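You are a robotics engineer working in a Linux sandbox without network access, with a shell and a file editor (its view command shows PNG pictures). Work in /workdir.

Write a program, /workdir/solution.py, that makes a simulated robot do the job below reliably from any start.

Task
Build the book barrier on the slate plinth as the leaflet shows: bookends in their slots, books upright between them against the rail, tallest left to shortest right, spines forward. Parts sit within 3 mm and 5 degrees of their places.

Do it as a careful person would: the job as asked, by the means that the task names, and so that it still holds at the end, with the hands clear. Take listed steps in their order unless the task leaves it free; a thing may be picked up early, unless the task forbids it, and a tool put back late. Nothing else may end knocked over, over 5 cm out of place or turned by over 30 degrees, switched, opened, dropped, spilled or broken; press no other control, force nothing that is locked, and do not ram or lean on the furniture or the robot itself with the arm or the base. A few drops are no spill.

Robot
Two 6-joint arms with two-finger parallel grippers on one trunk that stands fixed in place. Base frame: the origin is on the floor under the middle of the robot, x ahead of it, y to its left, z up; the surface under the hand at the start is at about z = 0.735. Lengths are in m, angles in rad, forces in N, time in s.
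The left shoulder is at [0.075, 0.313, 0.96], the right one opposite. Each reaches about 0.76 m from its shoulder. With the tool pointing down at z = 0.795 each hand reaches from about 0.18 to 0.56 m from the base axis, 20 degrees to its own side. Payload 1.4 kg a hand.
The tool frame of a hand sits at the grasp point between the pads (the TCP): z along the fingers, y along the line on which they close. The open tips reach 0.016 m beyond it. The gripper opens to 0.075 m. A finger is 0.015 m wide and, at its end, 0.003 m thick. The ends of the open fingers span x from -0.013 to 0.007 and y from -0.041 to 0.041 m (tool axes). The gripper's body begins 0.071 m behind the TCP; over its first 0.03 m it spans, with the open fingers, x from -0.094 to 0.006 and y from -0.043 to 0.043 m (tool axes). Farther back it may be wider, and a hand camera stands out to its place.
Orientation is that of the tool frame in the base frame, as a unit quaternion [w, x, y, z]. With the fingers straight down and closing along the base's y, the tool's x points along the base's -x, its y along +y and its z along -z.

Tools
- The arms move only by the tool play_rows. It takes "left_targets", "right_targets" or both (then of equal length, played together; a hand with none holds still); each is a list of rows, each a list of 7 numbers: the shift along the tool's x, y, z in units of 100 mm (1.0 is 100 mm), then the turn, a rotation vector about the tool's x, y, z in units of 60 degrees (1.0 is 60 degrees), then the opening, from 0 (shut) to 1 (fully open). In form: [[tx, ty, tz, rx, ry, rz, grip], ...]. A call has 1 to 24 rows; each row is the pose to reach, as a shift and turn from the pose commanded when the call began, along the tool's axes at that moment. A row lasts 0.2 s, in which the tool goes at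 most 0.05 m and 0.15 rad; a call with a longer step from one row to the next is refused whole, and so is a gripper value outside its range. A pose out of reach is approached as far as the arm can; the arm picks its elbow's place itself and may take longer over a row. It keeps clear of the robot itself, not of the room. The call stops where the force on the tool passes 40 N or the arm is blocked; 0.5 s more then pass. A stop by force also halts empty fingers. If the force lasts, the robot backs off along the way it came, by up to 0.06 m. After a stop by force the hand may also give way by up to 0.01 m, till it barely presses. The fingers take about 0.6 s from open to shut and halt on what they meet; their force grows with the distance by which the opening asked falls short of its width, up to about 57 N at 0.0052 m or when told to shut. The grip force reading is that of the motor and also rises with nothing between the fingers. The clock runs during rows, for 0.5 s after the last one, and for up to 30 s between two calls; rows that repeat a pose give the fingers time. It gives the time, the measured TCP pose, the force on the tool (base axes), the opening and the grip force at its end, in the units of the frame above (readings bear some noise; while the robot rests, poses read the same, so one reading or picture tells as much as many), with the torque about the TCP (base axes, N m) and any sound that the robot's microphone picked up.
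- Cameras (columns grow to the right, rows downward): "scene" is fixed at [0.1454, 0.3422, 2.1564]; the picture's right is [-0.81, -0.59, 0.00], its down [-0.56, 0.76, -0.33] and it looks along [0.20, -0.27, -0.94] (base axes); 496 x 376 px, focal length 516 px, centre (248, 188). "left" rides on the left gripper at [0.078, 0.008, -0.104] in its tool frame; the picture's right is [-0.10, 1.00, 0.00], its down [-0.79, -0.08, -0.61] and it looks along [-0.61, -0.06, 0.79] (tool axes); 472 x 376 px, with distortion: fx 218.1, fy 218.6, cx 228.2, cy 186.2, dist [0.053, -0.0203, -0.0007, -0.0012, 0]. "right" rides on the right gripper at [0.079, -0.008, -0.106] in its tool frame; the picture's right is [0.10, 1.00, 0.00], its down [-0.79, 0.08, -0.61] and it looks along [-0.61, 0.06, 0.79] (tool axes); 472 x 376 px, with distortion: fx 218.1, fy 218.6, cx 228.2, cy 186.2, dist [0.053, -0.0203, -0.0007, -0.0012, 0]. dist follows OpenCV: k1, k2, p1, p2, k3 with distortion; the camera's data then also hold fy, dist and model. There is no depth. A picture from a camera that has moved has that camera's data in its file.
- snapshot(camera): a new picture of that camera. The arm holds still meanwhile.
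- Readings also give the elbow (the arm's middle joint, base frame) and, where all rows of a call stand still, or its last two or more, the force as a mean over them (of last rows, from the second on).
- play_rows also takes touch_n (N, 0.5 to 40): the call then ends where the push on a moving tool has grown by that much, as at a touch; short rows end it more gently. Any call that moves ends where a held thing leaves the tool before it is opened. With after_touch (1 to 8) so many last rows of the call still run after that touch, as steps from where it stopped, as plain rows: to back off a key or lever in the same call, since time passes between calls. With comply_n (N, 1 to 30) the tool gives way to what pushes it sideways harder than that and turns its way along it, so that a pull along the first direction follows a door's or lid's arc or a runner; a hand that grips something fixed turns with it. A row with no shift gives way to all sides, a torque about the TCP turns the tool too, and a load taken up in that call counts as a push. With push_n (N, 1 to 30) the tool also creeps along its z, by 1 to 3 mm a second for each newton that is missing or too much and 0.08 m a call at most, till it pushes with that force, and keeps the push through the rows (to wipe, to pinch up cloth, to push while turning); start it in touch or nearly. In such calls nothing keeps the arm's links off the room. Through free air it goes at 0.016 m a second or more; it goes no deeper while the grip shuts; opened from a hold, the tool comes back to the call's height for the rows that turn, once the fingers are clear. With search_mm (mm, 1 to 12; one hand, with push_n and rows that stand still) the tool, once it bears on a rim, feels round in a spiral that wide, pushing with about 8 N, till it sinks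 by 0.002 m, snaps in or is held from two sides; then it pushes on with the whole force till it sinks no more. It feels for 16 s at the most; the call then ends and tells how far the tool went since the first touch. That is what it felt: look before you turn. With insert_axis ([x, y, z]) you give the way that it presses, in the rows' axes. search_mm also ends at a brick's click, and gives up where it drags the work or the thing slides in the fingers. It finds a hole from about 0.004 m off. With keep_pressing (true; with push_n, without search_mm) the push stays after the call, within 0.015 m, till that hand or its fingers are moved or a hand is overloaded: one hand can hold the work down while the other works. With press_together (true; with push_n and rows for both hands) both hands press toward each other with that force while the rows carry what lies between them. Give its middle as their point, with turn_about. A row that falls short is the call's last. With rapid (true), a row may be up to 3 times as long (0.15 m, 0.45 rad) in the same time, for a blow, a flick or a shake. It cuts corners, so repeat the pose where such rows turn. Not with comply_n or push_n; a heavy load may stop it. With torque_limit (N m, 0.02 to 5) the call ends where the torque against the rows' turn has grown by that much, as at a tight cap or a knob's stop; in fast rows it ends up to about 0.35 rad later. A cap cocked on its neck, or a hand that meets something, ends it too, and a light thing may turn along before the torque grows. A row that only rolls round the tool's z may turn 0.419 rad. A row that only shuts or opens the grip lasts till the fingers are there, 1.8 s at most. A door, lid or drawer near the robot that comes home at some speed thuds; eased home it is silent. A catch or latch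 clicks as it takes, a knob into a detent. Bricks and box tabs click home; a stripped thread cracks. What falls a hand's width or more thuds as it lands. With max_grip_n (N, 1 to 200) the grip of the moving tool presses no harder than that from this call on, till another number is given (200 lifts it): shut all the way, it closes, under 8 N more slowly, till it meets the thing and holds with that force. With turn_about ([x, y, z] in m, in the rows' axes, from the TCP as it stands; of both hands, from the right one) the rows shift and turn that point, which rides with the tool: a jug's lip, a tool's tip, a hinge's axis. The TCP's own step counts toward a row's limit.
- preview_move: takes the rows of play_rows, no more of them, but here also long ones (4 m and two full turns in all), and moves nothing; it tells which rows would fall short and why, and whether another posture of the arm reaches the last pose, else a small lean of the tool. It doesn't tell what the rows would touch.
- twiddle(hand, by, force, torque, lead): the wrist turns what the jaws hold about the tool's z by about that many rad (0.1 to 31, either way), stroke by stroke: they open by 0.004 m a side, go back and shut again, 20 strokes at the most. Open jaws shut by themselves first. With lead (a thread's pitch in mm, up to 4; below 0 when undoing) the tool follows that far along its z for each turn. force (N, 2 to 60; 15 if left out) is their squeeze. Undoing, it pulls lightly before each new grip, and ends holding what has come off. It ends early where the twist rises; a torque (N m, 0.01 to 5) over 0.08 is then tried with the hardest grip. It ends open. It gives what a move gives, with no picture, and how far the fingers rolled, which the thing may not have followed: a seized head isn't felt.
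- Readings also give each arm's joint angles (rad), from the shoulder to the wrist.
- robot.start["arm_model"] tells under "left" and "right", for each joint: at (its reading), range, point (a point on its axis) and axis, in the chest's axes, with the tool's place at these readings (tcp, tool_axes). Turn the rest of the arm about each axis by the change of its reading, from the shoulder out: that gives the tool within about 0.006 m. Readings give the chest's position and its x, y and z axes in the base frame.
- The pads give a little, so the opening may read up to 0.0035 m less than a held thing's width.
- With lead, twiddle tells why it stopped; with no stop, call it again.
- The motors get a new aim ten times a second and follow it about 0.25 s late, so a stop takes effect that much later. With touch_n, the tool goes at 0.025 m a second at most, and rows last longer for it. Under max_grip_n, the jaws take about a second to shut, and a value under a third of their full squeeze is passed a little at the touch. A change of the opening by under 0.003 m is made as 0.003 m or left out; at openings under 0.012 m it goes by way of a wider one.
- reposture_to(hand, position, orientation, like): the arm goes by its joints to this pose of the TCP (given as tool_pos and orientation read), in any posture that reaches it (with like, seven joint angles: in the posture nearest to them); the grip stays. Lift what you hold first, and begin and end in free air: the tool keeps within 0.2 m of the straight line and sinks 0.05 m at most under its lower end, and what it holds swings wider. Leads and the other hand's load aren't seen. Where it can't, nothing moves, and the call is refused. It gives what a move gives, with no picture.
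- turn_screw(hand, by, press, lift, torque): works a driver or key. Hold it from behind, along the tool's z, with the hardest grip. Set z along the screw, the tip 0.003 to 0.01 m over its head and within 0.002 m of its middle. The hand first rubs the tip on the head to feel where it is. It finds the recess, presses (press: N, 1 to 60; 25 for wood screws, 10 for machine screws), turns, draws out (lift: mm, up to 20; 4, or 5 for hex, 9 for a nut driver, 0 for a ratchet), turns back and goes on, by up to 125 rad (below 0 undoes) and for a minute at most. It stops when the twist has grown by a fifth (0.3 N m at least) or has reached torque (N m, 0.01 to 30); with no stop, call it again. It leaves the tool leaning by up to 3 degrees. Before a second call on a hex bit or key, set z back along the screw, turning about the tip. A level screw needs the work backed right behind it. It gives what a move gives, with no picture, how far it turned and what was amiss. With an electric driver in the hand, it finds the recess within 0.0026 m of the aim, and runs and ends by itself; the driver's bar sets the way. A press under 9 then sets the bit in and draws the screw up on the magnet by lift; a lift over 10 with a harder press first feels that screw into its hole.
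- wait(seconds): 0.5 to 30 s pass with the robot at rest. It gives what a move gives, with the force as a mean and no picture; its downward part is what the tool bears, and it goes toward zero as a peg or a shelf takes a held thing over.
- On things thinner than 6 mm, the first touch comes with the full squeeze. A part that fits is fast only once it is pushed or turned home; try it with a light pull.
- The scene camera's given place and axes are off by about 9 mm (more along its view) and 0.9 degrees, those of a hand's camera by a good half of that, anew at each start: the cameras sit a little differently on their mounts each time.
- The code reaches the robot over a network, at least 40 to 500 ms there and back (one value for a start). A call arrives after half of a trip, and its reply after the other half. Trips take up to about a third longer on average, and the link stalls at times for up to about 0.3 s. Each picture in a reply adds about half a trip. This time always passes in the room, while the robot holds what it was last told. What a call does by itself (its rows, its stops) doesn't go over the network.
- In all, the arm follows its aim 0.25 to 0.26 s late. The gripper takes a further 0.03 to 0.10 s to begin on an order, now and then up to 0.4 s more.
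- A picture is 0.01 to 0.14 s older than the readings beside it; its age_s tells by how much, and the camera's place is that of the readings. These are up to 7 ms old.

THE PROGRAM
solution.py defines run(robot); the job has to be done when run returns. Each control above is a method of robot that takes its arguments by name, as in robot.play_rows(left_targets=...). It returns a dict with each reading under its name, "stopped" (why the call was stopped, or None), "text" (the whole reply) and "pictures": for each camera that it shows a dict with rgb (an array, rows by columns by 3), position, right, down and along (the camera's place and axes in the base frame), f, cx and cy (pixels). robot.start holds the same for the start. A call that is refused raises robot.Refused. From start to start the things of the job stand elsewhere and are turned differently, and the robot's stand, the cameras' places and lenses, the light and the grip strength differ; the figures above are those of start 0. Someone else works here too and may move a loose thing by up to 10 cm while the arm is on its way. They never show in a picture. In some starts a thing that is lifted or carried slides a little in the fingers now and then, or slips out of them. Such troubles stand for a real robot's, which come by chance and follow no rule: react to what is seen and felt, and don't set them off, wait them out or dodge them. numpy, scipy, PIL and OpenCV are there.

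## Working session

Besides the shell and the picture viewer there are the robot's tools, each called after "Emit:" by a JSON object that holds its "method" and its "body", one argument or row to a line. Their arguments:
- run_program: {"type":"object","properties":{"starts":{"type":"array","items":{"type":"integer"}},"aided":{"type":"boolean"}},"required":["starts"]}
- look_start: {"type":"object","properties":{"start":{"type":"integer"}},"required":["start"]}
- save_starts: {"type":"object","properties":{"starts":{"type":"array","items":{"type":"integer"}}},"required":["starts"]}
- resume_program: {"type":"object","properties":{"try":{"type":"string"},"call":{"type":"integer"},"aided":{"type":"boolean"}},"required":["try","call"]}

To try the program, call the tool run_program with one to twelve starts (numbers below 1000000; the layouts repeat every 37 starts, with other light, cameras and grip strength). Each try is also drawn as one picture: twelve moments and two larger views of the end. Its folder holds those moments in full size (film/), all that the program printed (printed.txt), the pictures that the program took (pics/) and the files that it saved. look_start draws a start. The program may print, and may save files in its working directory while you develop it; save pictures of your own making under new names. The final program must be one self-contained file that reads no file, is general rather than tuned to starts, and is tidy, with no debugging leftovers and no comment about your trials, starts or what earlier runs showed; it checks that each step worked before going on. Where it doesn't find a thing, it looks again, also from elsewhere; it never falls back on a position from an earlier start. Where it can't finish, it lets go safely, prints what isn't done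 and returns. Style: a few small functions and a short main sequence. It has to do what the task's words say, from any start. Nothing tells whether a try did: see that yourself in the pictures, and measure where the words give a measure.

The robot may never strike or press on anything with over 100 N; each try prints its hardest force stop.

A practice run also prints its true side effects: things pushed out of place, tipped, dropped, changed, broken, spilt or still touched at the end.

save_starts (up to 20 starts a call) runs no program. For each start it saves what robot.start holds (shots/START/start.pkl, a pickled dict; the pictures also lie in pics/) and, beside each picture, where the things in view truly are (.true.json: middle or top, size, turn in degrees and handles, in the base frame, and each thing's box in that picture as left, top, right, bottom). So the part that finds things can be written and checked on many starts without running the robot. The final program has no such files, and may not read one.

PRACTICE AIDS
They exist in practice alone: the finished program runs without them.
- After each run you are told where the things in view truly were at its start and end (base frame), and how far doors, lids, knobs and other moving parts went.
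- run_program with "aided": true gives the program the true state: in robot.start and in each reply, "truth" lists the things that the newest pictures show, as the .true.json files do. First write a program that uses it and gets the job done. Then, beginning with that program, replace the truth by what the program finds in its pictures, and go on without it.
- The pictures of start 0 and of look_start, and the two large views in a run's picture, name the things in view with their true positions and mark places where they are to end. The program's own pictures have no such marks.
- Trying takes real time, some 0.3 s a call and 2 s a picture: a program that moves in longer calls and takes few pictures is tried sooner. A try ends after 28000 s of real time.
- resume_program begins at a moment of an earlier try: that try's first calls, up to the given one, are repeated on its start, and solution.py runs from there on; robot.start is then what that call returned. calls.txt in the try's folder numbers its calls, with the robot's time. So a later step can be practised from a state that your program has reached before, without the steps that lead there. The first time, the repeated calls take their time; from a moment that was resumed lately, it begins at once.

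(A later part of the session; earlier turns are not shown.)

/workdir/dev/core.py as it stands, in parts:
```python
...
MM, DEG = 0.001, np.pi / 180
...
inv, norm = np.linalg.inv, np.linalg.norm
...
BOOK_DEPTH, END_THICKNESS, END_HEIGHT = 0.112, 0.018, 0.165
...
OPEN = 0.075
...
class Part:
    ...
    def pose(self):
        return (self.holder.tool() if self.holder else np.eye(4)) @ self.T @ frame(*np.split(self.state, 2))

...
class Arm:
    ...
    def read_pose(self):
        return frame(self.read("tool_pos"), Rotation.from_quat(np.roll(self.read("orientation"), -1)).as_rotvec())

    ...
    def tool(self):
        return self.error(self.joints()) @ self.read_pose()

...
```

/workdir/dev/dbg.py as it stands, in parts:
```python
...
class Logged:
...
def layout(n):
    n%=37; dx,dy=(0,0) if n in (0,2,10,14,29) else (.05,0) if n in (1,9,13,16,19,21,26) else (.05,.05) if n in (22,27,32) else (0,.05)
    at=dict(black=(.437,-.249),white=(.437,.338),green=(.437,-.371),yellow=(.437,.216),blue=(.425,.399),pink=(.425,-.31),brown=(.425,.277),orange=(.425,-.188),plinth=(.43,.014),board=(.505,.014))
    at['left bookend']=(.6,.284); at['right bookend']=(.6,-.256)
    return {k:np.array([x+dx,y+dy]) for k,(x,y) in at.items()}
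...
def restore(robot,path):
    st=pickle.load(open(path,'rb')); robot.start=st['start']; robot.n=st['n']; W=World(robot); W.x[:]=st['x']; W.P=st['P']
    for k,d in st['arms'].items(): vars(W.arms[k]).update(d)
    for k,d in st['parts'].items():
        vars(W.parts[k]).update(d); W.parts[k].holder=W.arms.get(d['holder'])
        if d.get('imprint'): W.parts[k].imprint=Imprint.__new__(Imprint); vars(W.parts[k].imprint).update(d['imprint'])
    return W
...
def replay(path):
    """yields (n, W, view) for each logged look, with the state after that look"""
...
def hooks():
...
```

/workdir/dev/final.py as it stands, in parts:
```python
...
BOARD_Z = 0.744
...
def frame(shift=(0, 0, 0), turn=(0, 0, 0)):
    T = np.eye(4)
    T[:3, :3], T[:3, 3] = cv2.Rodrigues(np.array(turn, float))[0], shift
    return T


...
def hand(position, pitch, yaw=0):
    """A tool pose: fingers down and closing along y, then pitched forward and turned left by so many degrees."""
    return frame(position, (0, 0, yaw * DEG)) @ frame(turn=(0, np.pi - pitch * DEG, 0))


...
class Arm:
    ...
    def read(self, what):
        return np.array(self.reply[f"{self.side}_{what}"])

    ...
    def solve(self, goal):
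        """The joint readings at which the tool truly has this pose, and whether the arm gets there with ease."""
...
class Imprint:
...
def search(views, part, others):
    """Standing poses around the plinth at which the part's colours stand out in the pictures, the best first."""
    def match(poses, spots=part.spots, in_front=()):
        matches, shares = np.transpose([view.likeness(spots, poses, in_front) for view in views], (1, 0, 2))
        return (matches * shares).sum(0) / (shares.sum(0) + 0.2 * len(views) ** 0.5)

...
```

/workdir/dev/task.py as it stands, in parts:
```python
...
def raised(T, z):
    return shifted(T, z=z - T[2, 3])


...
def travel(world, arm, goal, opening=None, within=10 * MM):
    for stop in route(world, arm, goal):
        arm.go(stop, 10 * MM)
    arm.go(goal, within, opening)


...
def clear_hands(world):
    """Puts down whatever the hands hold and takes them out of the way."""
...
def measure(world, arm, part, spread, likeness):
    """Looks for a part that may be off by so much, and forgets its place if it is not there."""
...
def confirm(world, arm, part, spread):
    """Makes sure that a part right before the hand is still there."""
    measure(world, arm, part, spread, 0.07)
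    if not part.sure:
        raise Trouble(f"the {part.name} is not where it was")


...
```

View /workdir/dev/tmp.jpg

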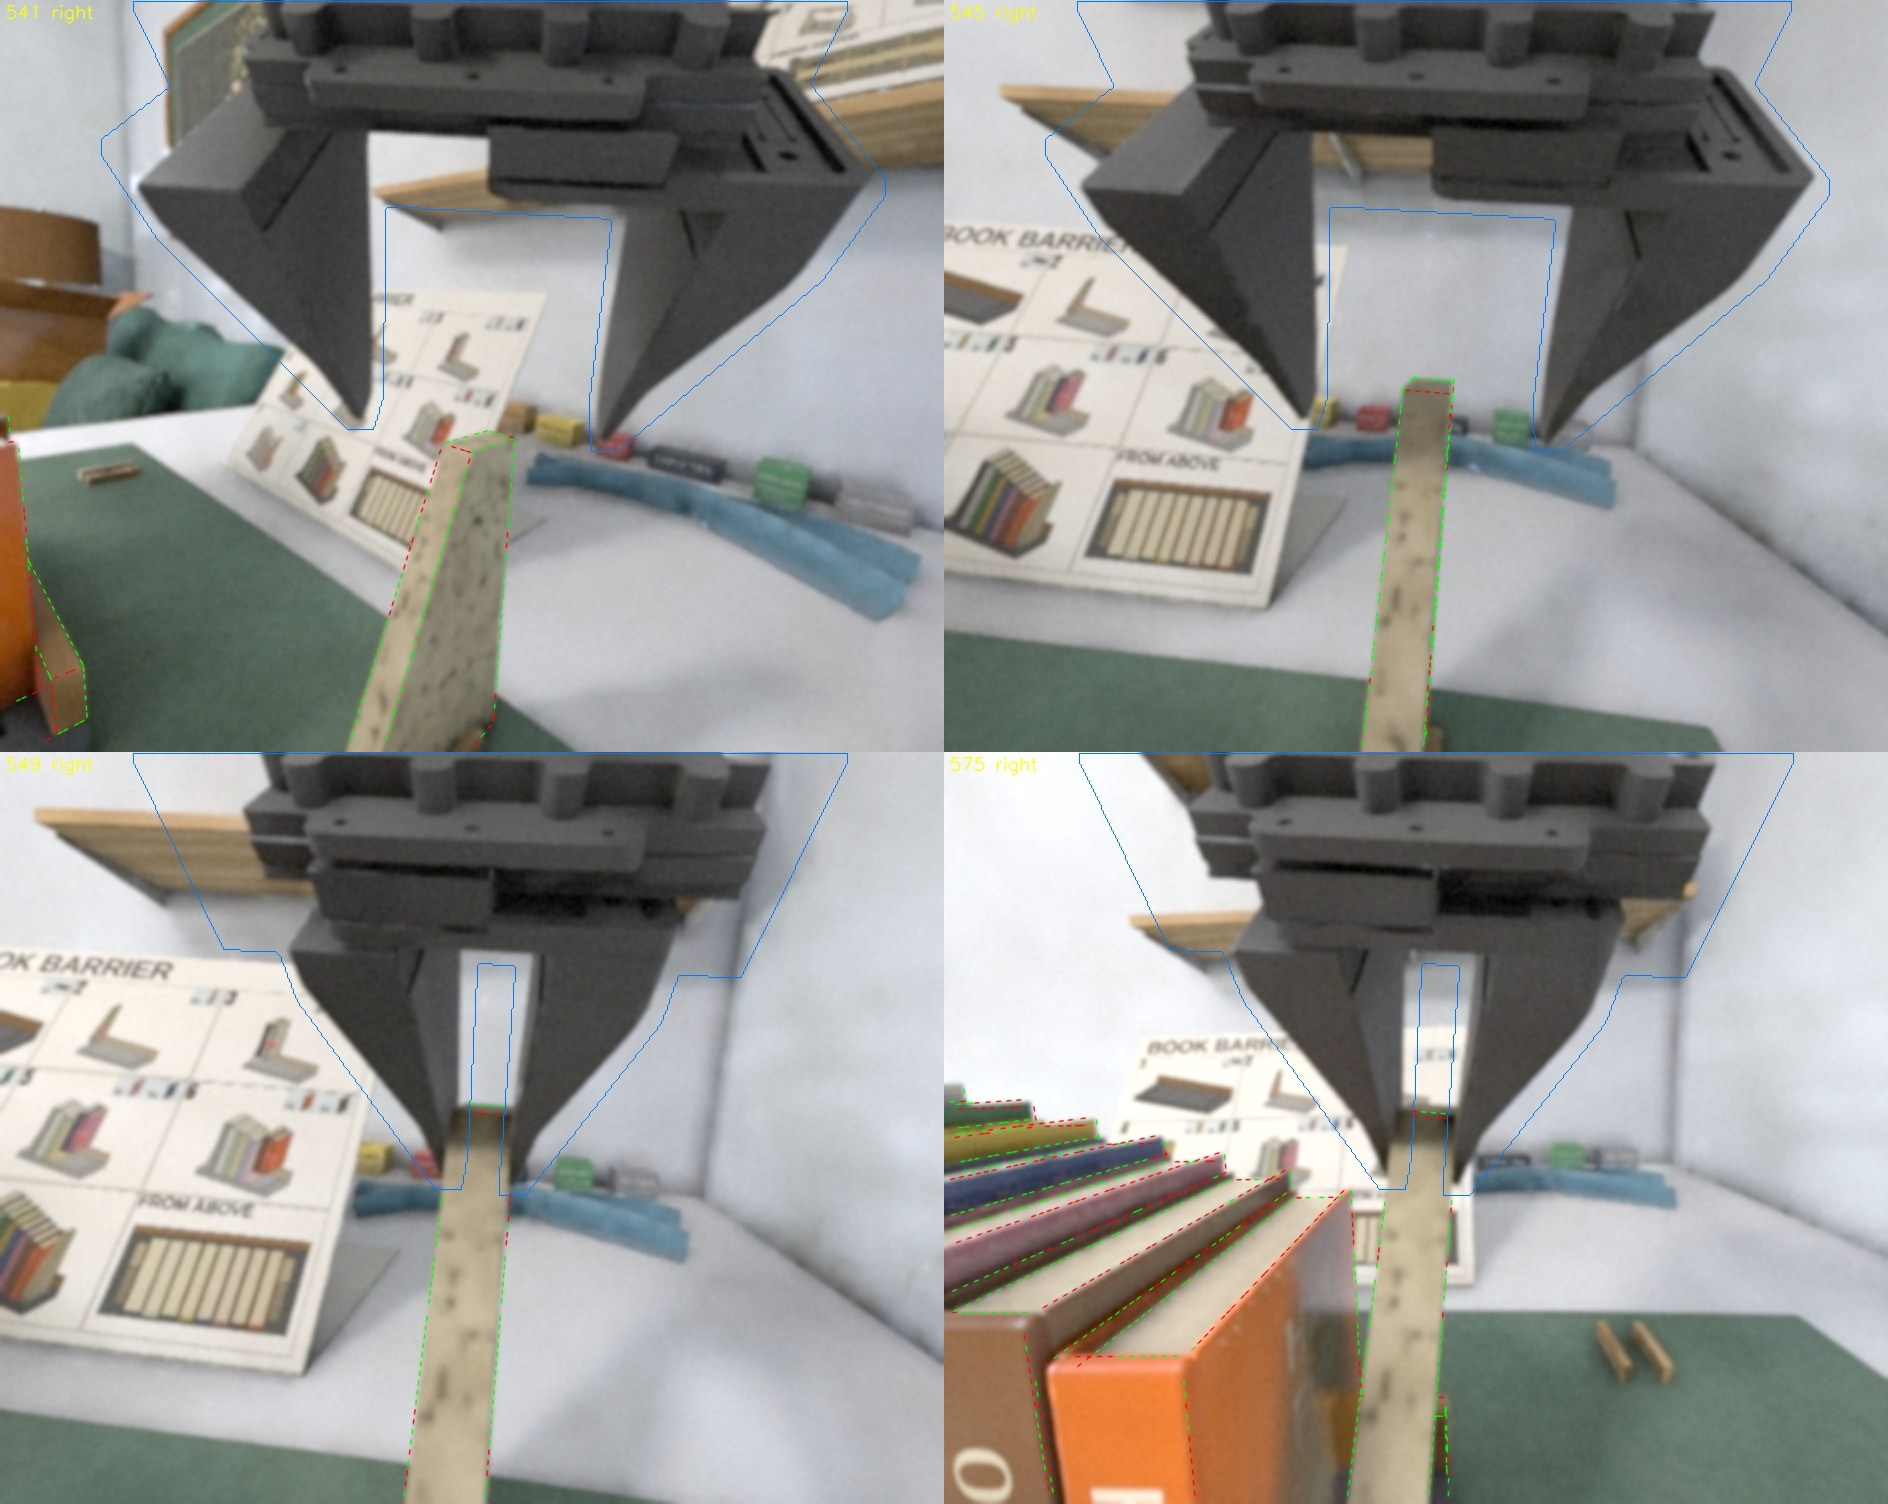

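```bash
cd /workdir; cat > dev/a23.py <<'EOF'
import re,sys,glob,numpy as np
rows={'left':[],'right':[]}
for pat in sys.argv[1:]:
  for d in sorted(glob.glob(f'/workdir/runs/{pat}_start*')):
    L=open(d+'/notes.txt').read().splitlines()
    for side in rows:
        cur=None; xs=[]; insp=None; fit=None; presses=0; first=True
        for i,l in enumerate(L):
            if l.startswith('>> '): 
                cur=l
                if l.startswith(f'>> insert {side}') and xs: break
            m=re.search(side+r' bookend: est.*diff \[(.*)\]',l)
            if m and cur.startswith(f'>> inspect {side} bookend'):
                insp=np.array(m[1].split(),float); f=re.search(side[:3]+r'd:(\d+)/([\d.]+)',L[i-1]) or re.search(side[:3]+r'd:(\d+)/([\d.]+)',L[i-2]); fit=f and f[2]
            if m and cur.startswith(f'>> bring {side} bookend') and L[i-1].strip().startswith('off '):
                xs.append(np.array(m[1].split(),float))
        if xs: rows[side].append((d.split('/')[-1],insp,fit,np.median(xs,0),len(xs)))
for side,r in rows.items():
    X=np.array([a[3] for a in r]); print(side,len(r),'mean',X.mean(0).round(1),'sd',X.std(0).round(1))
    print('  x sorted',np.sort(X[:,0]).round(1))
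    print('  looks',sorted(a[4] for a in r))
    for a in r:
        if abs(a[3][0])>3.4: print('  ',*a)
EOF
python dev/a23.py 035 036 037 038 039
```

```text
left 57 mean [ 0.3 -0.1  0.8] sd [1.1 0.3 0.6]
  x sorted [-3.4 -2.3 -1.8 -1.4 -1.4 -1.2 -1.2 -1.  -1.  -1.  -0.8 -0.6 -0.6 -0.2
  0.   0.1  0.1  0.2  0.2  0.2  0.2  0.4  0.4  0.4  0.5  0.5  0.5  0.6
  0.6  0.6  0.6  0.6  0.6  0.6  0.7  0.7  0.7  0.8  0.8  0.8  0.8  0.9
  0.9  1.   1.   1.   1.   1.   1.   1.2  1.2  1.2  1.4  1.4  1.6  2.
  2.6]
  looks [1, 5, 5, 6, 6, 6, 6, 6, 6, 6, 6, 6, 6, 6, 6, 6, 6, 6, 6, 6, 6, 6, 6, 6, 6, 6, 7, 7, 7, 7, 7, 7, 7, 7, 7, 7, 8, 8, 8, 8, 8, 8, 8, 8, 8, 8, 8, 8, 8, 8, 8, 8, 8, 8, 8, 8, 13]
right 48 mean [-0.7  0.2  0.1] sd [1.9 0.3 0.4]
  x sorted [-5.8 -5.4 -4.9 -4.3 -3.7 -3.4 -3.1 -3.  -2.6 -2.1 -1.8 -1.5 -1.4 -1.3
 -1.1 -1.1 -0.8 -0.8 -0.7 -0.7 -0.6 -0.6 -0.4 -0.3 -0.1  0.   0.1  0.2
  0.3  0.3  0.3  0.4  0.4  0.5  0.5  0.5  0.5  0.6  0.6  0.7  0.8  0.8
  0.8  0.9  1.   1.2  2.   2.4]
  looks [5, 5, 5, 5, 5, 5, 5, 5, 5, 5, 5, 5, 5, 5, 5, 5, 5, 5, 5, 5, 5, 5, 5, 5, 5, 5, 5, 5, 5, 5, 5, 5, 5, 5, 5, 5, 5, 5, 5, 5, 5, 6, 6, 8, 10, 11, 11, 11]
   036_start63 [-5.5 -4.1  0.5] 0.68 [-4.3 -0.1 -1. ] 6
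   037_start89 [-5.2 -5.1  0.5] 0.68 [-3.7 -0.1 -0.5] 5
   038_start9 [-4.5 -4.2  0.5] 0.81 [-5.4 -0.9  0.2] 5
   039_start108 [-2.6 -3.   0.5] 0.84 [-4.9 -0.2  0.3] 5
   039_start109 [-186.1 -102.7   40.5] 0.23 [-5.85 -0.05 -0.25] 8
```

```bash
cd /workdir; for b in 033 034 035 036 037 039; do grep -H "^PRINT Starting" runs/${b}_start*/notes.txt | grep -v "cannot find" | sed 's/runs\///; s/\/notes.txt:PRINT Starting over with the//; s/stopped in row.*held thing left.*/LEFT TOOL/' ; done | cut -c1-120; ls -d runs/03[3-9]_* | wc -l
```

```text
035_start61 pink: the pink has slipped in the fingers.
035_start62 left bookend: the left bookend has slipped in the fingers.
035_start62 black: the black has slipped in the fingers.
035_start62 pink: the pink has slipped in the fingers.
035_start63 left bookend: the left bookend has slipped in the fingers.
035_start65 pink: the pink has slipped in the fingers.
035_start66 black: the black has slipped in the fingers.
035_start66 white: the white has slipped in the fingers.
035_start67 left bookend: the left bookend has slipped in the fingers.
035_start67 white: the white has slipped in the fingers.
035_start67 yellow: the yellow has slipped in the fingers.
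035_start67 orange: the orange has slipped in the fingers.
035_start67 orange: the orange has slipped in the fingers.
035_start67 right bookend: LEFT TOOL
035_start68 black: the black has slipped in the fingers.
035_start68 black: the right arm finds no free way.
035_start70 brown: the brown has slipped in the fingers.
035_start71 black: the black has slipped in the fingers.
035_start71 blue: the blue has slipped in the fingers.
035_start71 pink: the pink has slipped in the fingers.
035_start71 pink: the pink has slipped in the fingers.
035_start71 brown: the brown has slipped in the fingers.
035_start72 black: the black has slipped in the fingers.
035_start74 left bookend: the left bookend has slipped in the fingers.
035_start74 left bookend: the left bookend has slipped in the fingers.
035_start74 left bookend: the left bookend has slipped in the fingers.
035_start74 left bookend: the left bookend is not where it was.
035_start74 left bookend: the left bookend is not where it was.
035_start74 left bookend: the left bookend is not where it was.
035_start75 yellow: the yellow has slipped in the fingers.
035_start75 blue: LEFT TOOL
035_start75 pink: the pink has slipped in the fingers.
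035_start75 right bookend: LEFT TOOL
036_start63 pink: LEFT TOOL
036_start75 green: LEFT TOOL
036_start75 pink: LEFT TOOL
036_start78 blue: the blue has slipped in the fingers.
036_start81 black: LEFT TOOL
036_start83 orange: the orange has slipped in the fingers.
036_start84 white: LEFT TOOL
036_start84 white: the white is not where it was.
037_start88 left bookend: LEFT TOOL
037_start89 pink: LEFT TOOL
037_start92 left bookend: the left bookend is not where it was.
037_start92 black: the black has slipped in the fingers.
037_start92 white: LEFT TOOL
037_start93 green: the green book is not at the rail.
039_start100 right bookend: LEFT TOOL
039_start101 left bookend: the left arm finds no free way.
039_start102 orange: the orange has slipped in the fingers.
039_start104 right bookend: LEFT TOOL
039_start106 orange: the orange has slipped in the fingers.
039_start106 right bookend: LEFT TOOL
039_start109 orange: the orange has slipped in the fingers.
039_start109 right bookend: the right bookend has slipped in the fingers.
039_start110 blue: LEFT TOOL
60
```

```bash
cd /workdir; sed -n 150,230p dev/dbg.py; ls dev; grep -h "checkpoint orange" runs/036_start63/notes.txt runs/037_start89/notes.txt runs/039_start108/notes.txt runs/039_start109/notes.txt
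```

```text
        g[name]=w
    def done(W,part):
        say('== done',part.name,np.round(offset(W,part),1),f'cpu {time.process_time():.0f} wall {time.time()-T0:.0f}'); checkpoint(W,part.name.split()[0])
    wrap('install',after=done)
    for n in ('survey','inspect','grip_book','grip_end','pick_up','bring','set_down','push','line_up','insert','put_back','let_go'): wrap(n)
    wrap('review',after=lambda W:[say('== review',k,np.round(offset(W,W.parts[k]),1),W.parts[k].fixed,W.parts[k].shown,round(W.parts[k].fit,2)) for k in PLACES])
    look1=World.look
    def look(self,arm,target=None,*a,**k):
        v=look1(self,arm,target,*a,**k)
        for p in self.known():
            if p.holder is arm or p is target:
                if self.plinth.known and abs(offset(self,p)[1])<40: say('      off',p.name,np.round(offset(self,p),1))
                compare(self,[p.name])
        return v
    World.look=look
    find0=Imprint.find
    def find(self,view,part):
        was=inv(view.arm.tool())@part.pose(); r=find0(self,view,part)
        say(f'      imprint {r[0]:.2f}','' if r[1] is None else f'SLID {mmdeg(inv(was)@r[1])}'); return r
    Imprint.find=find
    search0=search
    def srch(views,part,others):
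        r=search0(views,part,others); say('      search',part.name,[(round(float(m),2),*np.round(T[:2,3],3).tolist()) for m,T in r]); return r
    g['search']=srch
    p0=print
    def pr(*a,**k): p0(*a,**k); say('PRINT',*a)
    g['print']=pr
T0=time.time()
class Faulty(Logged):
    """practice only: lets held things slide in mid-move"""
    RATE=0.5
    def __init__(s,robot):
        super().__init__(robot); s.rng=np.random.default_rng(); s.plan={}; s.weak=set(); s.last=robot.start; s.shut={}
    def play_rows(s,**kw):
        (key,rows),=kw.items(); side=key.split('_')[0]; w=s.last.get(side+'_grip_width') or s.w[side]
        shut=rows[-1][6]==0
        if shut and not s.shut.get(side): s.plan[side]=((2 if s.rng.random()<0.4 else s.rng.integers(5,15)) if s.rng.random()<s.RATE else -1)
        s.shut[side]=shut
        if side in s.weak: kw['max_grip_n']=200; s.weak.discard(side)
        if shut and w>0.012:
            s.plan[side]-=1
            if s.plan[side]==0:
                if len(rows)<4 or s.z[side]>0.95: s.plan[side]=1
                elif s.rng.random()<0.3:
                    kw['max_grip_n']=float(s.rng.uniform(2.5,6)); s.weak.add(side); say('FAULT weak',kw['max_grip_n'])
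                else:
                    i=int(s.rng.integers(0,max(1,len(rows)-4))) if s.rng.random()<0.5 else 0; k=int(s.rng.integers(2,5))
                    for r in rows[i:i+k]: r[:]=[*r[:6],(w+0.0012)/OPEN]
                    rows[-1]=[*rows[-1][:6],0.0]; say('FAULT open rows',i,k,'of',len(rows))
        r=Logged.__getattr__(s,'play_rows')(**kw); s.w={x:r[x+'_grip_width'] for x in('left','right')}; s.z={x:r[x+'_tool_pos'][2] for x in('left','right')}
        return r
a1.py
a10.py
a11.py
a12.py
a13.py
a2.py
a20.py
a21.py
a22.py
a23.py
a3.py
a4.py
a5.py
a6.py
a7.py
a8.py
a9.py
ba.py
base.py
build.sh
cols.pkl
core.py
core_025.py
core_026.py
core_027.py
core_028.py
core_029.py
core_035.py
core_038.py
core_old.py
dbg.py
e1.py
final.py
fing.pkl
fing.py
fing2.pkl
fing2.py
fing3.pkl
fing3.py
j1.py
j2.py
j3.py
kin.py
mm.py
mont.py
overview.py
poses.pkl
reach.py
sum.py
sum8.sh
t1.py
t10.py
t11.py
t12.py
t13.py
t14.py
t2.py
t3.py
t4.py
t5.py
t6.py
t7.py
t8.py
t9.py
task.py
task_025.py
task_026.py
task_027.py
task_028.py
task_029.py
task_035.py
task_038.py
task_old.py
tmp.jpg
views.pkl
vis0.py
vis1.py
x1.py
x2.py
x3.py
checkpoint orange at call 614
checkpoint orange at call 554
checkpoint orange at call 502
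checkpoint orange at call 537
```

```bash
cd /workdir; cat dev/x3.py | head -40; cat > dev/t15.py <<'EOF'
for f in ('core','dbg','task'): exec(open(f'/workdir/dev/{f}.py').read())
d='runs/039_start100'
class R: pass
W=restore(R(),d+'/ck_orange.pkl')
for side in ('left','right'):
  arm=W.arms[side]
  for dx,dy in ((0,0),(.05,0),(0,.05),(.05,.05)):
    c=np.array([.6+dx,.014+dy+arm.sign*.27,BOARD_Z]); out=[]
    for pos,p,y in (((-0.045,-0.05,0.21),45,35),((-0.045,-0.05,0.21),30,35),((-0.06,-0.06,0.21),30,35),((-0.06,-0.06,0.21),25,35),((-0.07,-0.07,0.20),30,35),((-0.045,-0.08,0.21),30,50),((-0.045,0.05,0.21),30,-35),((-0.06,0.06,0.21),30,-35)):
        j,ok=arm.solve(frame(c)@hand(pos,p,y)); out.append((int(ok),round(j[3],2)))
    print(side,dx,dy,out)
EOF
python dev/t15.py
```

```text
def run(robot):
    hooks(); robot=Logged(robot); W=World(robot); rng=np.random.default_rng()
    arm,end=W.arms['left'],W.parts['left bookend']
    clear_hands(W); locate(W,end)
    P=W.plinth.pose(); o=np.array(TRUE['plinth']['centre'][:2])
    X=0.60-P[0,3] if P[0,3]<0.46 else 0.15
    for k in range(9):
        h,pitch,pace,to=COND(rng)
        try:
            grip_end(W,arm,end)
            pose=lambda y,h:frame((X,y,h+0.045*abs(np.sin(pitch*DEG))),(0,pitch*DEG,0))
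            bring(W,arm,end,pose(0.16,0.03))
            bear(arm,end); arm.go(bringing(arm,end,P@pose(0.16,h)),0.003); W.look(arm)
            t0=truth_poses(robot.last)['left bookend']
            count=10
            aim=arm.aim_for(bringing(arm,end,P@pose(0.16-pace*count,h)))
            way=coords(inv(arm.aim)@aim)
            rows=[[*(10*s[:3]).tolist(),*(s[3:]/(60*DEG)).tolist(),0.0 if i<count-6 else to/OPEN] for i,s in enumerate(np.linspace(0*way,way,count+1)[1:])]
            arm.reply=robot.play_rows(left_targets=rows); arm.aim=aim; arm.opening=to
            arm.loads=[]; arm.set_opening(0.05); robot.snapshot(camera='left')
            t=[t for t in robot.last['truth'] if 'bookend' in t['name'] and t['centre'][1]>-0.15]
            t=t[0] if t else None
            print('DROP',h,pitch,pace,to,'foot',round(1000*(t0['foot_top_z'][0]-.744)),'->',t and (np.round(1000*(np.array(t['centre'])-t0['centre']))[:2].tolist(),t['yaw'],t['tilt']))
            if not t or t['tilt']>20: return
            W.put(end,frame((*(np.array(t['centre'][:2])-o+P[:2,3]),BOARD_Z),(0,0,((t['yaw']+180)%180-90)*DEG)),(3,3,0,0,0,3))
            arm.move(shifted(arm.tool(),z=0.02)); inspect(W,end)
        except Trouble as t:
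            print('trouble',t); return
left 0 0 [(1, np.float64(1.32)), (1, np.float64(0.89)), (1, np.float64(1.01)), (1, np.float64(0.84)), (1, np.float64(1.11)), (0, np.float64(0.42)), (1, np.float64(0.97)), (1, np.float64(1.08))]
left 0.05 0 [(1, np.float64(0.94)), (0, np.float64(0.46)), (0, np.float64(0.34)), (0, np.float64(0.43)), (1, np.float64(0.53)), (0, np.float64(0.2)), (0, np.float64(0.38)), (1, np.float64(0.4))]
left 0 0.05 [(1, np.float64(1.42)), (1, np.float64(0.99)), (1, np.float64(1.11)), (1, np.float64(0.94)), (1, np.float64(1.21)), (1, np.float64(0.72)), (1, np.float64(0.85)), (1, np.float64(0.97))]
left 0.05 0.05 [(1, np.float64(1.06)), (0, np.float64(0.41)), (1, np.float64(0.49)), (0, np.float64(0.37)), (1, np.float64(0.73)), (0, np.float64(0.48)), (0, np.float64(0.37)), (0, np.float64(0.36))]
right 0 0 [(1, np.float64(1.49)), (1, np.float64(1.09)), (1, np.float64(1.2)), (1, np.float64(1.05)), (1, np.float64(1.29)), (1, np.float64(0.88)), (1, np.float64(0.91)), (1, np.float64(1.02))]
right 0.05 0 [(1, np.float64(1.16)), (1, np.float64(0.45)), (1, np.float64(0.72)), (0, np.float64(0.23)), (1, np.float64(0.89)), (0, np.float64(0.12)), (0, np.float64(0.41)), (0, np.float64(0.23))]
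right 0 0.05 [(1, np.float64(1.53)), (1, np.float64(1.12)), (1, np.float64(1.23)), (1, np.float64(1.08)), (1, np.float64(1.33)), (1, np.float64(0.97)), (1, np.float64(0.69)), (1, np.float64(0.81))]
right 0.05 0.05 [(1, np.float64(1.21)), (1, np.float64(0.53)), (1, np.float64(0.77)), (0, np.float64(0.38)), (1, np.float64(0.94)), (0, np.float64(0.04)), (0, np.float64(0.41)), (0, np.float64(0.41))]
```

```bash
cd /workdir; cat > dev/x4.py <<'EOF'
WRAP=Logged
CANDS=(((-0.045,-0.05,0.21),45,35),((-0.07,-0.07,0.20),30,35),((-0.08,-0.075,0.19),38,35),((-0.05,-0.09,0.19),38,55),((-0.07,0.07,0.20),35,-35))
def run(robot):
    hooks(); robot=Logged(robot); W=restore(robot,CK)
    arm,end=W.arms['right'],W.parts['right bookend']; clear_hands(W)
    x,P=W.x.copy(),W.P.copy()
    for c in CANDS:
        W.x[:]=x; W.P=P.copy(); end.known=end.sure=True
        try:
            travel(W,arm,frame(end.pose()[:3,3])@hand(*c),OPEN)
            measure(W,arm,end,(10,4,0,0,0,4),0.25); f1=end.fit,end.shown
            e=lambda:np.round((inv(W.plinth.pose())@end.pose())[:2,3]*1000-(170,-270),1)
            e1=e()
            travel(W,arm,end.pose()@hand((-0.02,0,END_HEIGHT+0.005),45),OPEN,4*MM)
            confirm(W,arm,end,(2,3,0,0,0,1))
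            e2=e(); f2=end.fit
            # carry the estimate in the hand's frame to a view of the plinth
            rel=inv(arm.tool())@end.pose()
            print(c,np.round(f1,2),e1,round(f2,2),e2,'end in read frame',np.round((arm.read_pose()@rel)[:3,3]*1000,1))
        except Trouble as t: print(c,t)
EOF
mk(){ { cat dev/core.py dev/task.py dev/dbg.py; echo "CK='$2'"; cat dev/$1; } > solution.py; }; mk x4.py /workdir/runs/039_start109/ck_orange.pkl; python -m py_compile solution.py; declare -f mk > dev/mk.sh
```

```text
(no output)
```

Emit:
{"method": "resume_program", "body": {
  "try": "039_start109",
  "call": 537,
  "aided": true
}}

```text
start 109: the program ran to its end; ended at 781 s after 25 calls; force stops 0; side effects: none; picture: runs/040_start109/film.png
truly, at the start (base frame, m): granite bookend middle [0.6, 0.334, 0.826], turned -90.0 degrees; granite bookend middle [0.6, -0.206, 0.826], turned -90.0 degrees; black pocket book middle [0.437, -0.199, 0.837], turned -90.0 degrees; white pocket book middle [0.437, 0.388, 0.833], turned -90.0 degrees; green pocket book middle [0.437, -0.321, 0.829], turned -90.0 degrees; yellow pocket book middle [0.437, 0.266, 0.825], turned -90.0 degrees; blue pocket book middle [0.425, 0.449, 0.821], turned -90.0 degrees; pink pocket book middle [0.425, -0.26, 0.817], turned -90.0 degrees; brown pocket book middle [0.425, 0.327, 0.813], turned -90.0 degrees; orange pocket book middle [0.425, -0.138, 0.809], turned -90.0 degrees; brown shipping box back bottom flap middle [0.361, -0.241, 0.612], turned to 0.0 degrees (shut 90.0, open 0.0)
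truly, at the end (base frame, m): granite bookend middle [0.425, 0.183, 0.837], turned -90.0 degrees; granite bookend middle [0.6, -0.206, 0.826], turned -90.0 degrees; black pocket book middle [0.428, 0.159, 0.861], turned -90.0 degrees; white pocket book middle [0.428, 0.129, 0.857], turned -90.0 degrees; green pocket book middle [0.428, 0.102, 0.853], turned -90.0 degrees; yellow pocket book middle [0.428, 0.074, 0.849], turned -90.0 degrees; blue pocket book middle [0.428, 0.047, 0.845], turned -90.0 degrees; pink pocket book middle [0.428, 0.021, 0.841], turned -90.0 degrees; brown pocket book middle [0.428, -0.006, 0.837], turned -90.0 degrees; orange pocket book middle [0.428, -0.032, 0.833], turned -90.0 degrees; green project board middle [0.505, 0.064, 0.745], turned -90.0 degrees; slate plinth middle [0.43, 0.064, 0.77], turned -90.0 degrees; brown shipping box back bottom flap middle [0.361, -0.241, 0.612], turned to 0.0 degrees (shut 90.0, open 0.0); book barrier leaflet middle [0.811, 0.107, 0.868], turned -91.0 degrees; brown shipping box front bottom flap middle [0.361, -0.071, 0.602], turned to 0.0 degrees (shut 90.0, open 0.0); brown shipping box left bottom flap middle [0.365, -0.036, 0.609], turned to 0.0 degrees (shut 90.0, open 0.0)
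truly, parts that move: brown shipping box back bottom flap turns from 90 (shut) to 0 (open) degrees: 0 at the start, 0 to 0 on the way, 0 at the end; brown shipping box left bottom flap turns from 90 (shut) to 0 (open) degrees: 0 at the start, 0 to 0 on the way, 0 at the end; brown shipping box front bottom flap turns from 90 (shut) to 0 (open) degrees: 0 at the start, 0 to 0 on the way, 0 at the end
((-0.045, -0.05, 0.21), 45, 35) [  0.73 109.  ] [-4.9 -4.6] 0.67 [-4.2 -2.9] end in read frame [ 592.3 -209.8  735.4]
((-0.07, -0.07, 0.2), 30, 35) [  0.66 114.  ] [ 0.  -3.6] 0.89 [ 0.6 -2.8] end in read frame [ 597.  -210.3  734.8]
((-0.08, -0.075, 0.19), 38, 35) [  0.62 121.  ] [ 0.8 -0.4] 0.68 [-1.  -0.4] end in read frame [ 594.1 -210.2  735.4]
((-0.05, -0.09, 0.19), 38, 55) [  0.61 123.  ] [0.2 0.8] 0.75 [1.1 0.7] end in read frame [ 597.  -209.5  734.6]
((-0.07, 0.07, 0.2), 35, -35) [  0.63 121.  ] [ 2.8 -1.7] 0.9 [ 0.4 -2.6] end in read frame [ 596.3 -212.1  735.5]
```

```bash
cd /workdir/runs/040_start109; ls v*.jpg; python - <<'EOF'
import cv2,numpy as np,glob
ims=[cv2.resize(cv2.imread(f),None,fx=.7,fy=.7,interpolation=cv2.INTER_AREA) for f in sorted(glob.glob('v*.jpg'))[::2]]
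ims.append(ims[0]*0)
cv2.imwrite('/workdir/dev/tmp.jpg',np.vstack([np.hstack(ims[:3]),np.hstack(ims[3:])]))
EOF
```

```text
v541.jpg
v543.jpg
v545.jpg
v548.jpg
v550.jpg
v552.jpg
v554.jpg
v557.jpg
v559.jpg
v562.jpg
```

View /workdir/dev/tmp.jpg

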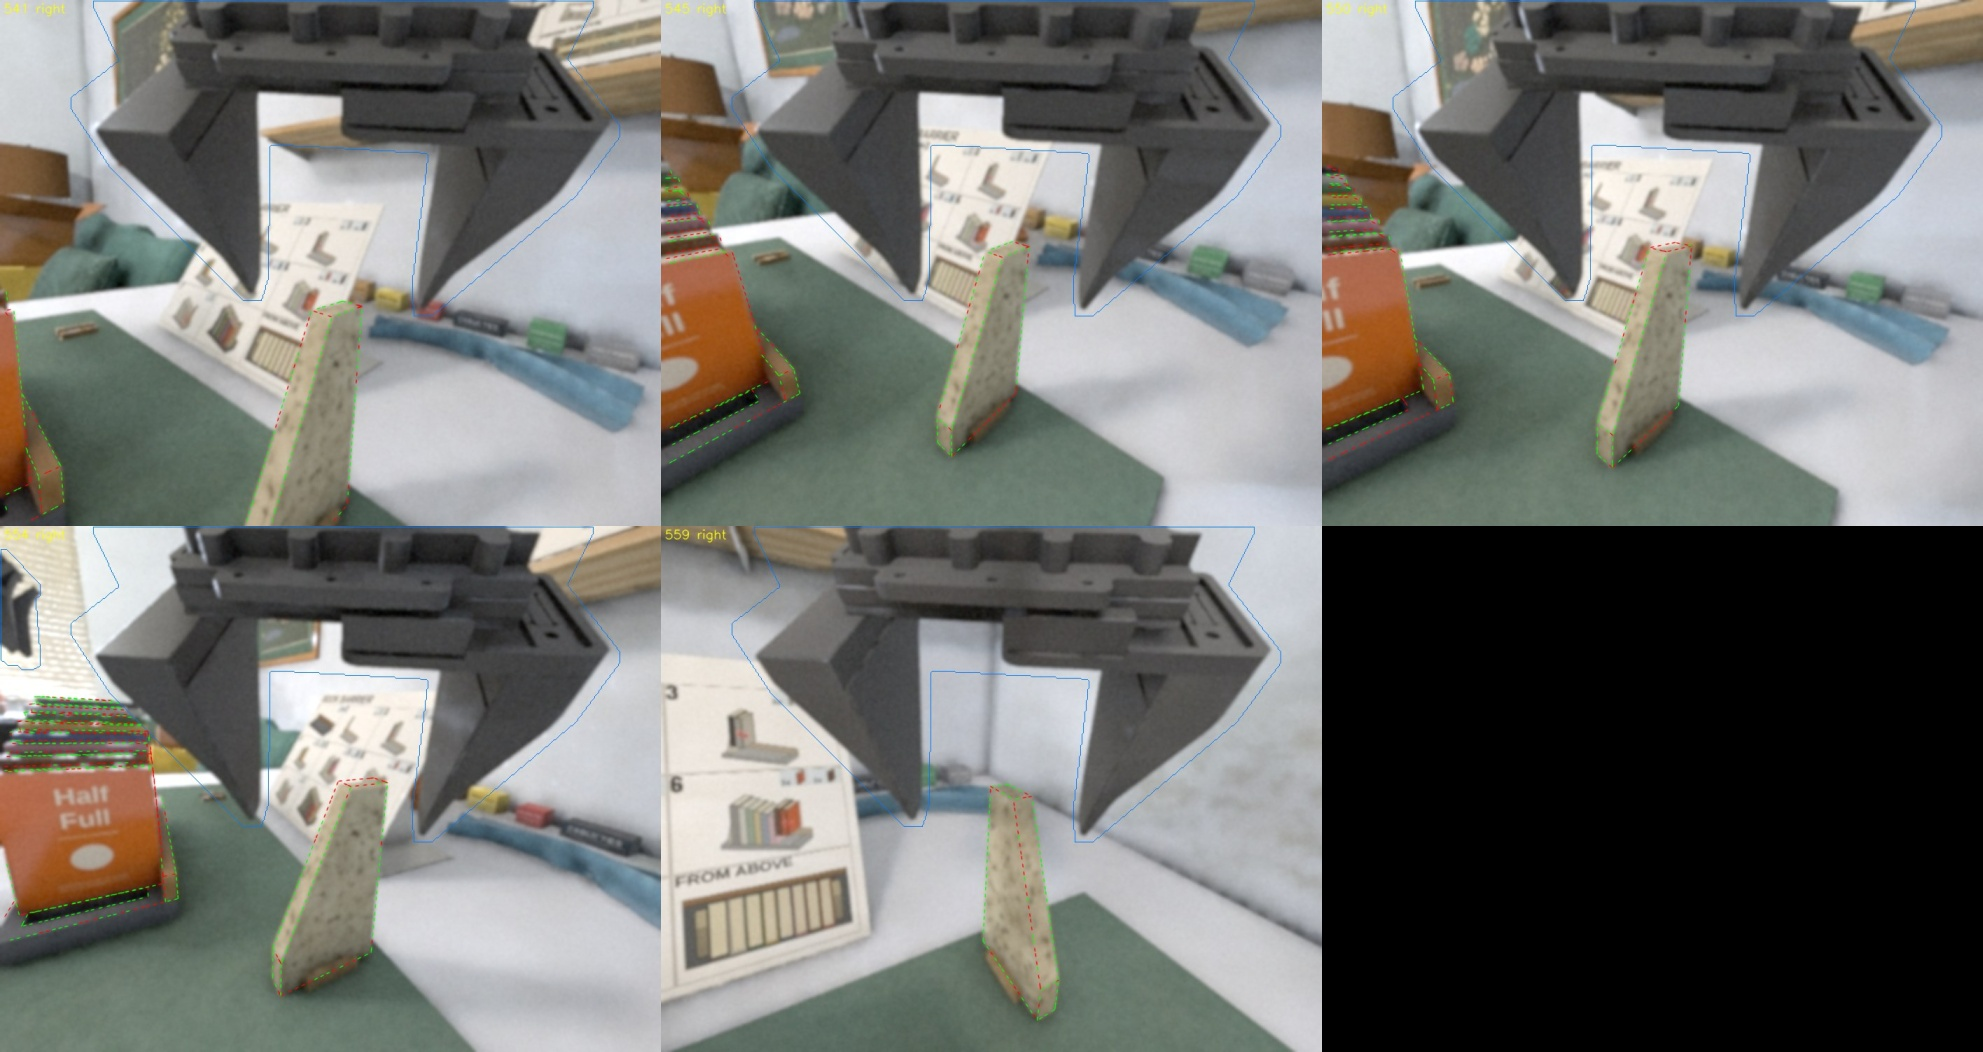

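```bash
cd /workdir; sed -n 70,125p runs/039_start101/notes.txt | grep -v "look\|imprint" | cut -c1-130 | head -42; cat > dev/t16.py <<'EOF'
for f in ('core','dbg','task'): exec(open(f'/workdir/dev/{f}.py').read())
import sys
for d in sorted(glob.glob('runs/03[679]_start*')):
    n0=int(d.split('start')[1])
    if layout(n0)['plinth'][0]<0.46: continue
    L=open(d+'/notes.txt').read().splitlines()
    i=next(i for i,l in enumerate(L) if l.startswith('>> insert left'))
    call=max(int(m[1]) for l in L[:i] if (m:=re.match(r'#(\d+) look',l)))
    for n,W,v in replay(d):
        if n==call:
            arm=W.arms['left']; T=arm.tool(); out=[]
            for z in (0.92,0.95,0.98,1.0,1.02):
                j,ok=arm.solve(raised(T,z)); room=np.minimum(j-arm.ranges[:,0],arm.ranges[:,1]-j)[arm.axes.any(1)]
                out.append(f'{z}:{int(ok)} e{j[3]:.2f} r{room.min():.2f}')
            print(d[5:],layout(n0)['plinth'],T[:3,3].round(3),*out); break
EOF
python dev/t16.py
```

```text
#39 l at [650.4 354.5 901.5] err [-5.  -0.3  2.9] [-0.   0.8  0. ] F [-3.7  0.1  0. ] g 0.0177
#40 l at [650.3 354.6 901.4] err [-5.  -0.2  9.9] [-0.   0.8  0. ] F [-1.7  0.2  3.6] g 0.0177
#41 l at [650.  354.5 901.8] err [-0.4 -0.1  0.4] [-0.  -0.1  0. ] F [-0.6 -0.8 -1.1] g 0.0177
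>> let_go left bookend
#42 l at [649.9 354.7 901.7]  F [-0.3 -0.1 -0.6] g 0.0338
#43 l at [601.5 354.3 919.9] err [ 1.6 -0.4 -1.8] [ 0.1 -0.1  0.2] F [ 0.7  0.9 -0.3] g 0.0338
#44 l at [601.5 354.8 956.7] err [ 0.1  0.4 -6.3] [-0.1  0.5 -0. ] F [-3.5 -0.2 -1.4] g 0.0338
#45 l at [ 302.5  381.7 1030.2] err [2.5 1.7 0.2] [-0.  -0.4  0.3] F [1.2 0.4 1.6] g 0.075
#46 r at [ 300.3 -381.5 1028.2] err [ 0.3 -1.5 -1.8] [ 0.   0.3 -0.1] F [-0.1 -0.8  0.5] g 0.075
>> inspect left bookend
#47 l at [584.6 304.2 963.4] err [1.3 0.7 0.5] [-0.1  0.2 -0.4] F [-3.7  0.7 -0.6] g 0.075
#48 l at [583.5 304.5 954.9] err [0.2 1.  0.9] [-0.2  0.4 -0.2] F [0.  0.  0.5] g 0.075
      left bookend: est [162.9 272.6  82.5] rot [0.  0.  0.2]  true [159. 270.  82.] yaw 0.0 tilt 0  diff [3.9 2.6 0.5]
>> grip_end left bookend
#50 l at [611.1 355.  954.9] err [ 0.5 -0.7  0.9] [ 0.2 -0.4  0.2] F [ 1.2 -0.6  0.9] g 0.075
#51 l at [611.4 355.2 918. ] err [ 0.8 -0.5  4. ] [ 0.2 -0.2  0.2] F [1.1 0.2 0.2] g 0.075
#52 l at [610.1 355.1 913.3] err [-0.4 -0.6 -0.7] [ 0.2 -0.1  0.3] F [0.3 0.5 0.4] g 0.075
      left bookend: est [159.7 271.7  82.5] rot [0.  0.  0.5]  true [159. 270.  82.] yaw 0.0 tilt 0  diff [0.7 1.7 0.5]
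#54 l at [643.2 357.4 902.4] err [-1.2  1.7  2.4] [ 0.1 -0.4 -0.3] F [-5.3  0.2 -1.1] g 0.04
#55 l at [645.  355.2 901.1] err [ 0.6 -0.5  1.1] [-0.1 -0.3 -0.1] F [ 1.6  0.2 -0.1] g 0.04
>> pick_up left bookend
#56 l at [645.1 355.  900.5]  F [-0.8 -0.5  0.1] g 0.0177
      left bookend: est [159.8 270.5  83.3] rot [-0.3 -0.   0.7]  true [159. 271.  83.] yaw 0.0 tilt 1  diff [ 0.8 -0.5  0.3]
#58 l at [644.4 353.7 912.6] err [-0.7 -1.3 -4.5] [ 0.1  0.5 -0.1] F [ 1.7  0.5 -5.4] g 0.0177
      left bookend: est [158.5 269.4  95. ] rot [-0.2  0.4  0.6]  true [156. 271.  92.] yaw 1.0 tilt 1  diff [ 2.5 -1.6  3. ]
>> insert left bookend
>> bring left bookend
#60 l at [645.2 355.  979.1] err [0.9 1.3 4.1] [-0.  -0.3  0.1] F [ 1.6 -0.1 -4.7] g 0.0177
      left bookend: est [159.8 270.6 161.6] rot [-0.2  0.2  0.7]  true [158. 271. 158.] yaw 1.0 tilt 1  diff [ 1.8 -0.4  3.6]
#62 l at [614.6 209.  971.9] err [-0.4 -1.  -3.1] [-0.   0.2 -0.2] F [ 0.7 -0.4 -5.1] g 0.0177
      off left bookend [124.9   6.   61.6  -0.1   2.4   0.1]
      left bookend: est [123.6 125.6 155. ] rot [-0.1  2.4  0.1]  true [123. 127. 152.] yaw 0.0 tilt 3  diff [ 0.6 -1.4  3. ]
#64 l at [486.1 228.1 975.6] err [ 0.4  1.7 -2.8] [ 0.2  0.7 -0.2] F [ 0.2 -0.1 -4.9] g 0.0177
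      off left bookend [-11.6  30.1  65.9   0.4   4.9  -0.2]
      left bookend: est [ -9.3 149.  159.1] rot [ 0.4  4.9 -0.2]  true [ -8. 149. 158.] yaw 0.0 tilt 5  diff [-1.3 -0.   1.1]
#66 l at [484.2 227.8 952.2] err [-1.5  1.4  3.4] [ 0.2  0.1 -0. ] F [-0.4 -0.8 -4.3] g 0.0177
      off left bookend [-9.3 28.1 42.1  0.1  4.2 -0. ]
      left bookend: est [ -8.1 147.4 135.4] rot [ 0.1  4.2 -0. ]  true [ -8. 147. 135.] yaw 0.0 tilt 4  diff [-0.1  0.4  0.4]
#68 l at [483.8 236.1 940. ] err [-1.9 -0.2 -3.6] [ 0.1  0.7 -0.2] F [ 1.7  0.5 -5.5] g 0.0177
      off left bookend [-12.3  14.   32.6  -7.8   4.8  -0.3]
      left bookend: est [-10.2 144.6 125. ] rot [-7.8  4.8 -0.3]  true [-10. 144. 124.] yaw 0.0 tilt 9  diff [-0.2  0.6  1. ]
036_start63 [0.48  0.014] [0.659 0.299 0.909] 0.92:1 e0.94 r0.91 0.95:1 e0.80 r0.77 0.98:1 e0.59 r0.55 1.0:0 e0.24 r0.21 1.02:0 e0.38 r0.35
036_start75 [0.48  0.014] [0.664 0.287 0.916] 0.92:1 e1.00 r0.97 0.95:1 e0.88 r0.84 0.98:1 e0.70 r0.67 1.0:1 e0.51 r0.48 1.02:0 e0.32 r0.28
036_start83 [0.48  0.014] [0.654 0.286 0.91 ] 0.92:1 e0.94 r0.91 0.95:1 e0.81 r0.77 0.98:1 e0.60 r0.57 1.0:0 e0.29 r0.25 1.02:0 e0.38 r0.35
037_start87 [0.48  0.014] [0.661 0.29  0.916] 0.92:1 e0.99 r0.96 0.95:1 e0.87 r0.83 0.98:1 e0.69 r0.65 1.0:1 e0.49 r0.45 1.02:0 e0.34 r0.31
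037_start90 [0.48  0.014] [0.653 0.285 0.914] 0.92:1 e0.99 r0.96 0.95:1 e0.87 r0.83 0.98:1 e0.69 r0.65 1.0:1 e0.48 r0.45 1.02:0 e0.35 r0.31
037_start93 [0.48  0.014] [0.658 0.285 0.912] 0.92:1 e1.04 r1.01 0.95:1 e0.92 r0.89 0.98:1 e0.76 r0.73 1.0:1 e0.60 r0.56 1.02:0 e0.24 r0.20
037_start95 [0.48  0.014] [0.655 0.29  0.91 ] 0.92:1 e1.10 r1.07 0.95:1 e0.99 r0.96 0.98:1 e0.85 r0.81 1.0:1 e0.71 r0.68 1.02:1 e0.51 r0.48
037_start96 [0.48  0.064] [0.651 0.334 0.912] 0.92:1 e0.99 r0.96 0.95:1 e0.87 r0.83 0.98:1 e0.69 r0.65 1.0:1 e0.49 r0.45 1.02:0 e0.34 r0.31
039_start100 [0.48  0.014] [0.66  0.286 0.911] 0.92:1 e0.93 r0.90 0.95:1 e0.80 r0.76 0.98:1 e0.59 r0.55 1.0:0 e0.24 r0.20 1.02:0 e0.36 r0.33
039_start101 [0.48  0.064] [0.658 0.356 0.917] 0.92:1 e0.82 r0.78 0.95:1 e0.65 r0.61 0.98:0 e0.24 r0.21 1.0:0 e0.05 r0.02 1.02:0 e0.16 r0.13
039_start106 [0.48  0.064] [0.653 0.341 0.912] 0.92:1 e1.00 r0.97 0.95:1 e0.88 r0.85 0.98:1 e0.71 r0.67 1.0:1 e0.52 r0.49 1.02:0 e0.17 r0.14
```

```bash
cd /workdir; sed -i 's/if abs(a\[3\]\[0\])>3.4: print/if abs(a[3][0])>3.4 or a[4]>(8 if side=="left" else 5): print/' dev/a23.py; python dev/a23.py 035 036 037 038 039 | grep "_start"
```

```text
   038_start1 [2.9 1.  0.5] 0.88 [ 0.8 -0.1  0.6] 13
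   035_start72 [-4.5 -4.6  0.5] 0.80 [0.6 0.3 0.3] 11
   036_start63 [-5.5 -4.1  0.5] 0.68 [-4.3 -0.1 -1. ] 6
   036_start79 [-0.5 -1.8  0.5] 0.86 [0.3 0.8 0. ] 11
   036_start82 [-3.6 -3.4  0.5] 0.81 [-3.    0.45 -0.6 ] 6
   037_start89 [-5.2 -5.1  0.5] 0.68 [-3.7 -0.1 -0.5] 5
   037_start92 [ 1.1 -0.5  0.5] 0.87 [1.25 0.6  0.2 ] 10
   038_start9 [-4.5 -4.2  0.5] 0.81 [-5.4 -0.9  0.2] 5
   039_start101 [-4.5 -4.   0.5] 0.76 [-1.1  0.6 -1.1] 11
   039_start108 [-2.6 -3.   0.5] 0.84 [-4.9 -0.2  0.3] 5
   039_start109 [-186.1 -102.7   40.5] 0.23 [-5.85 -0.05 -0.25] 8
```

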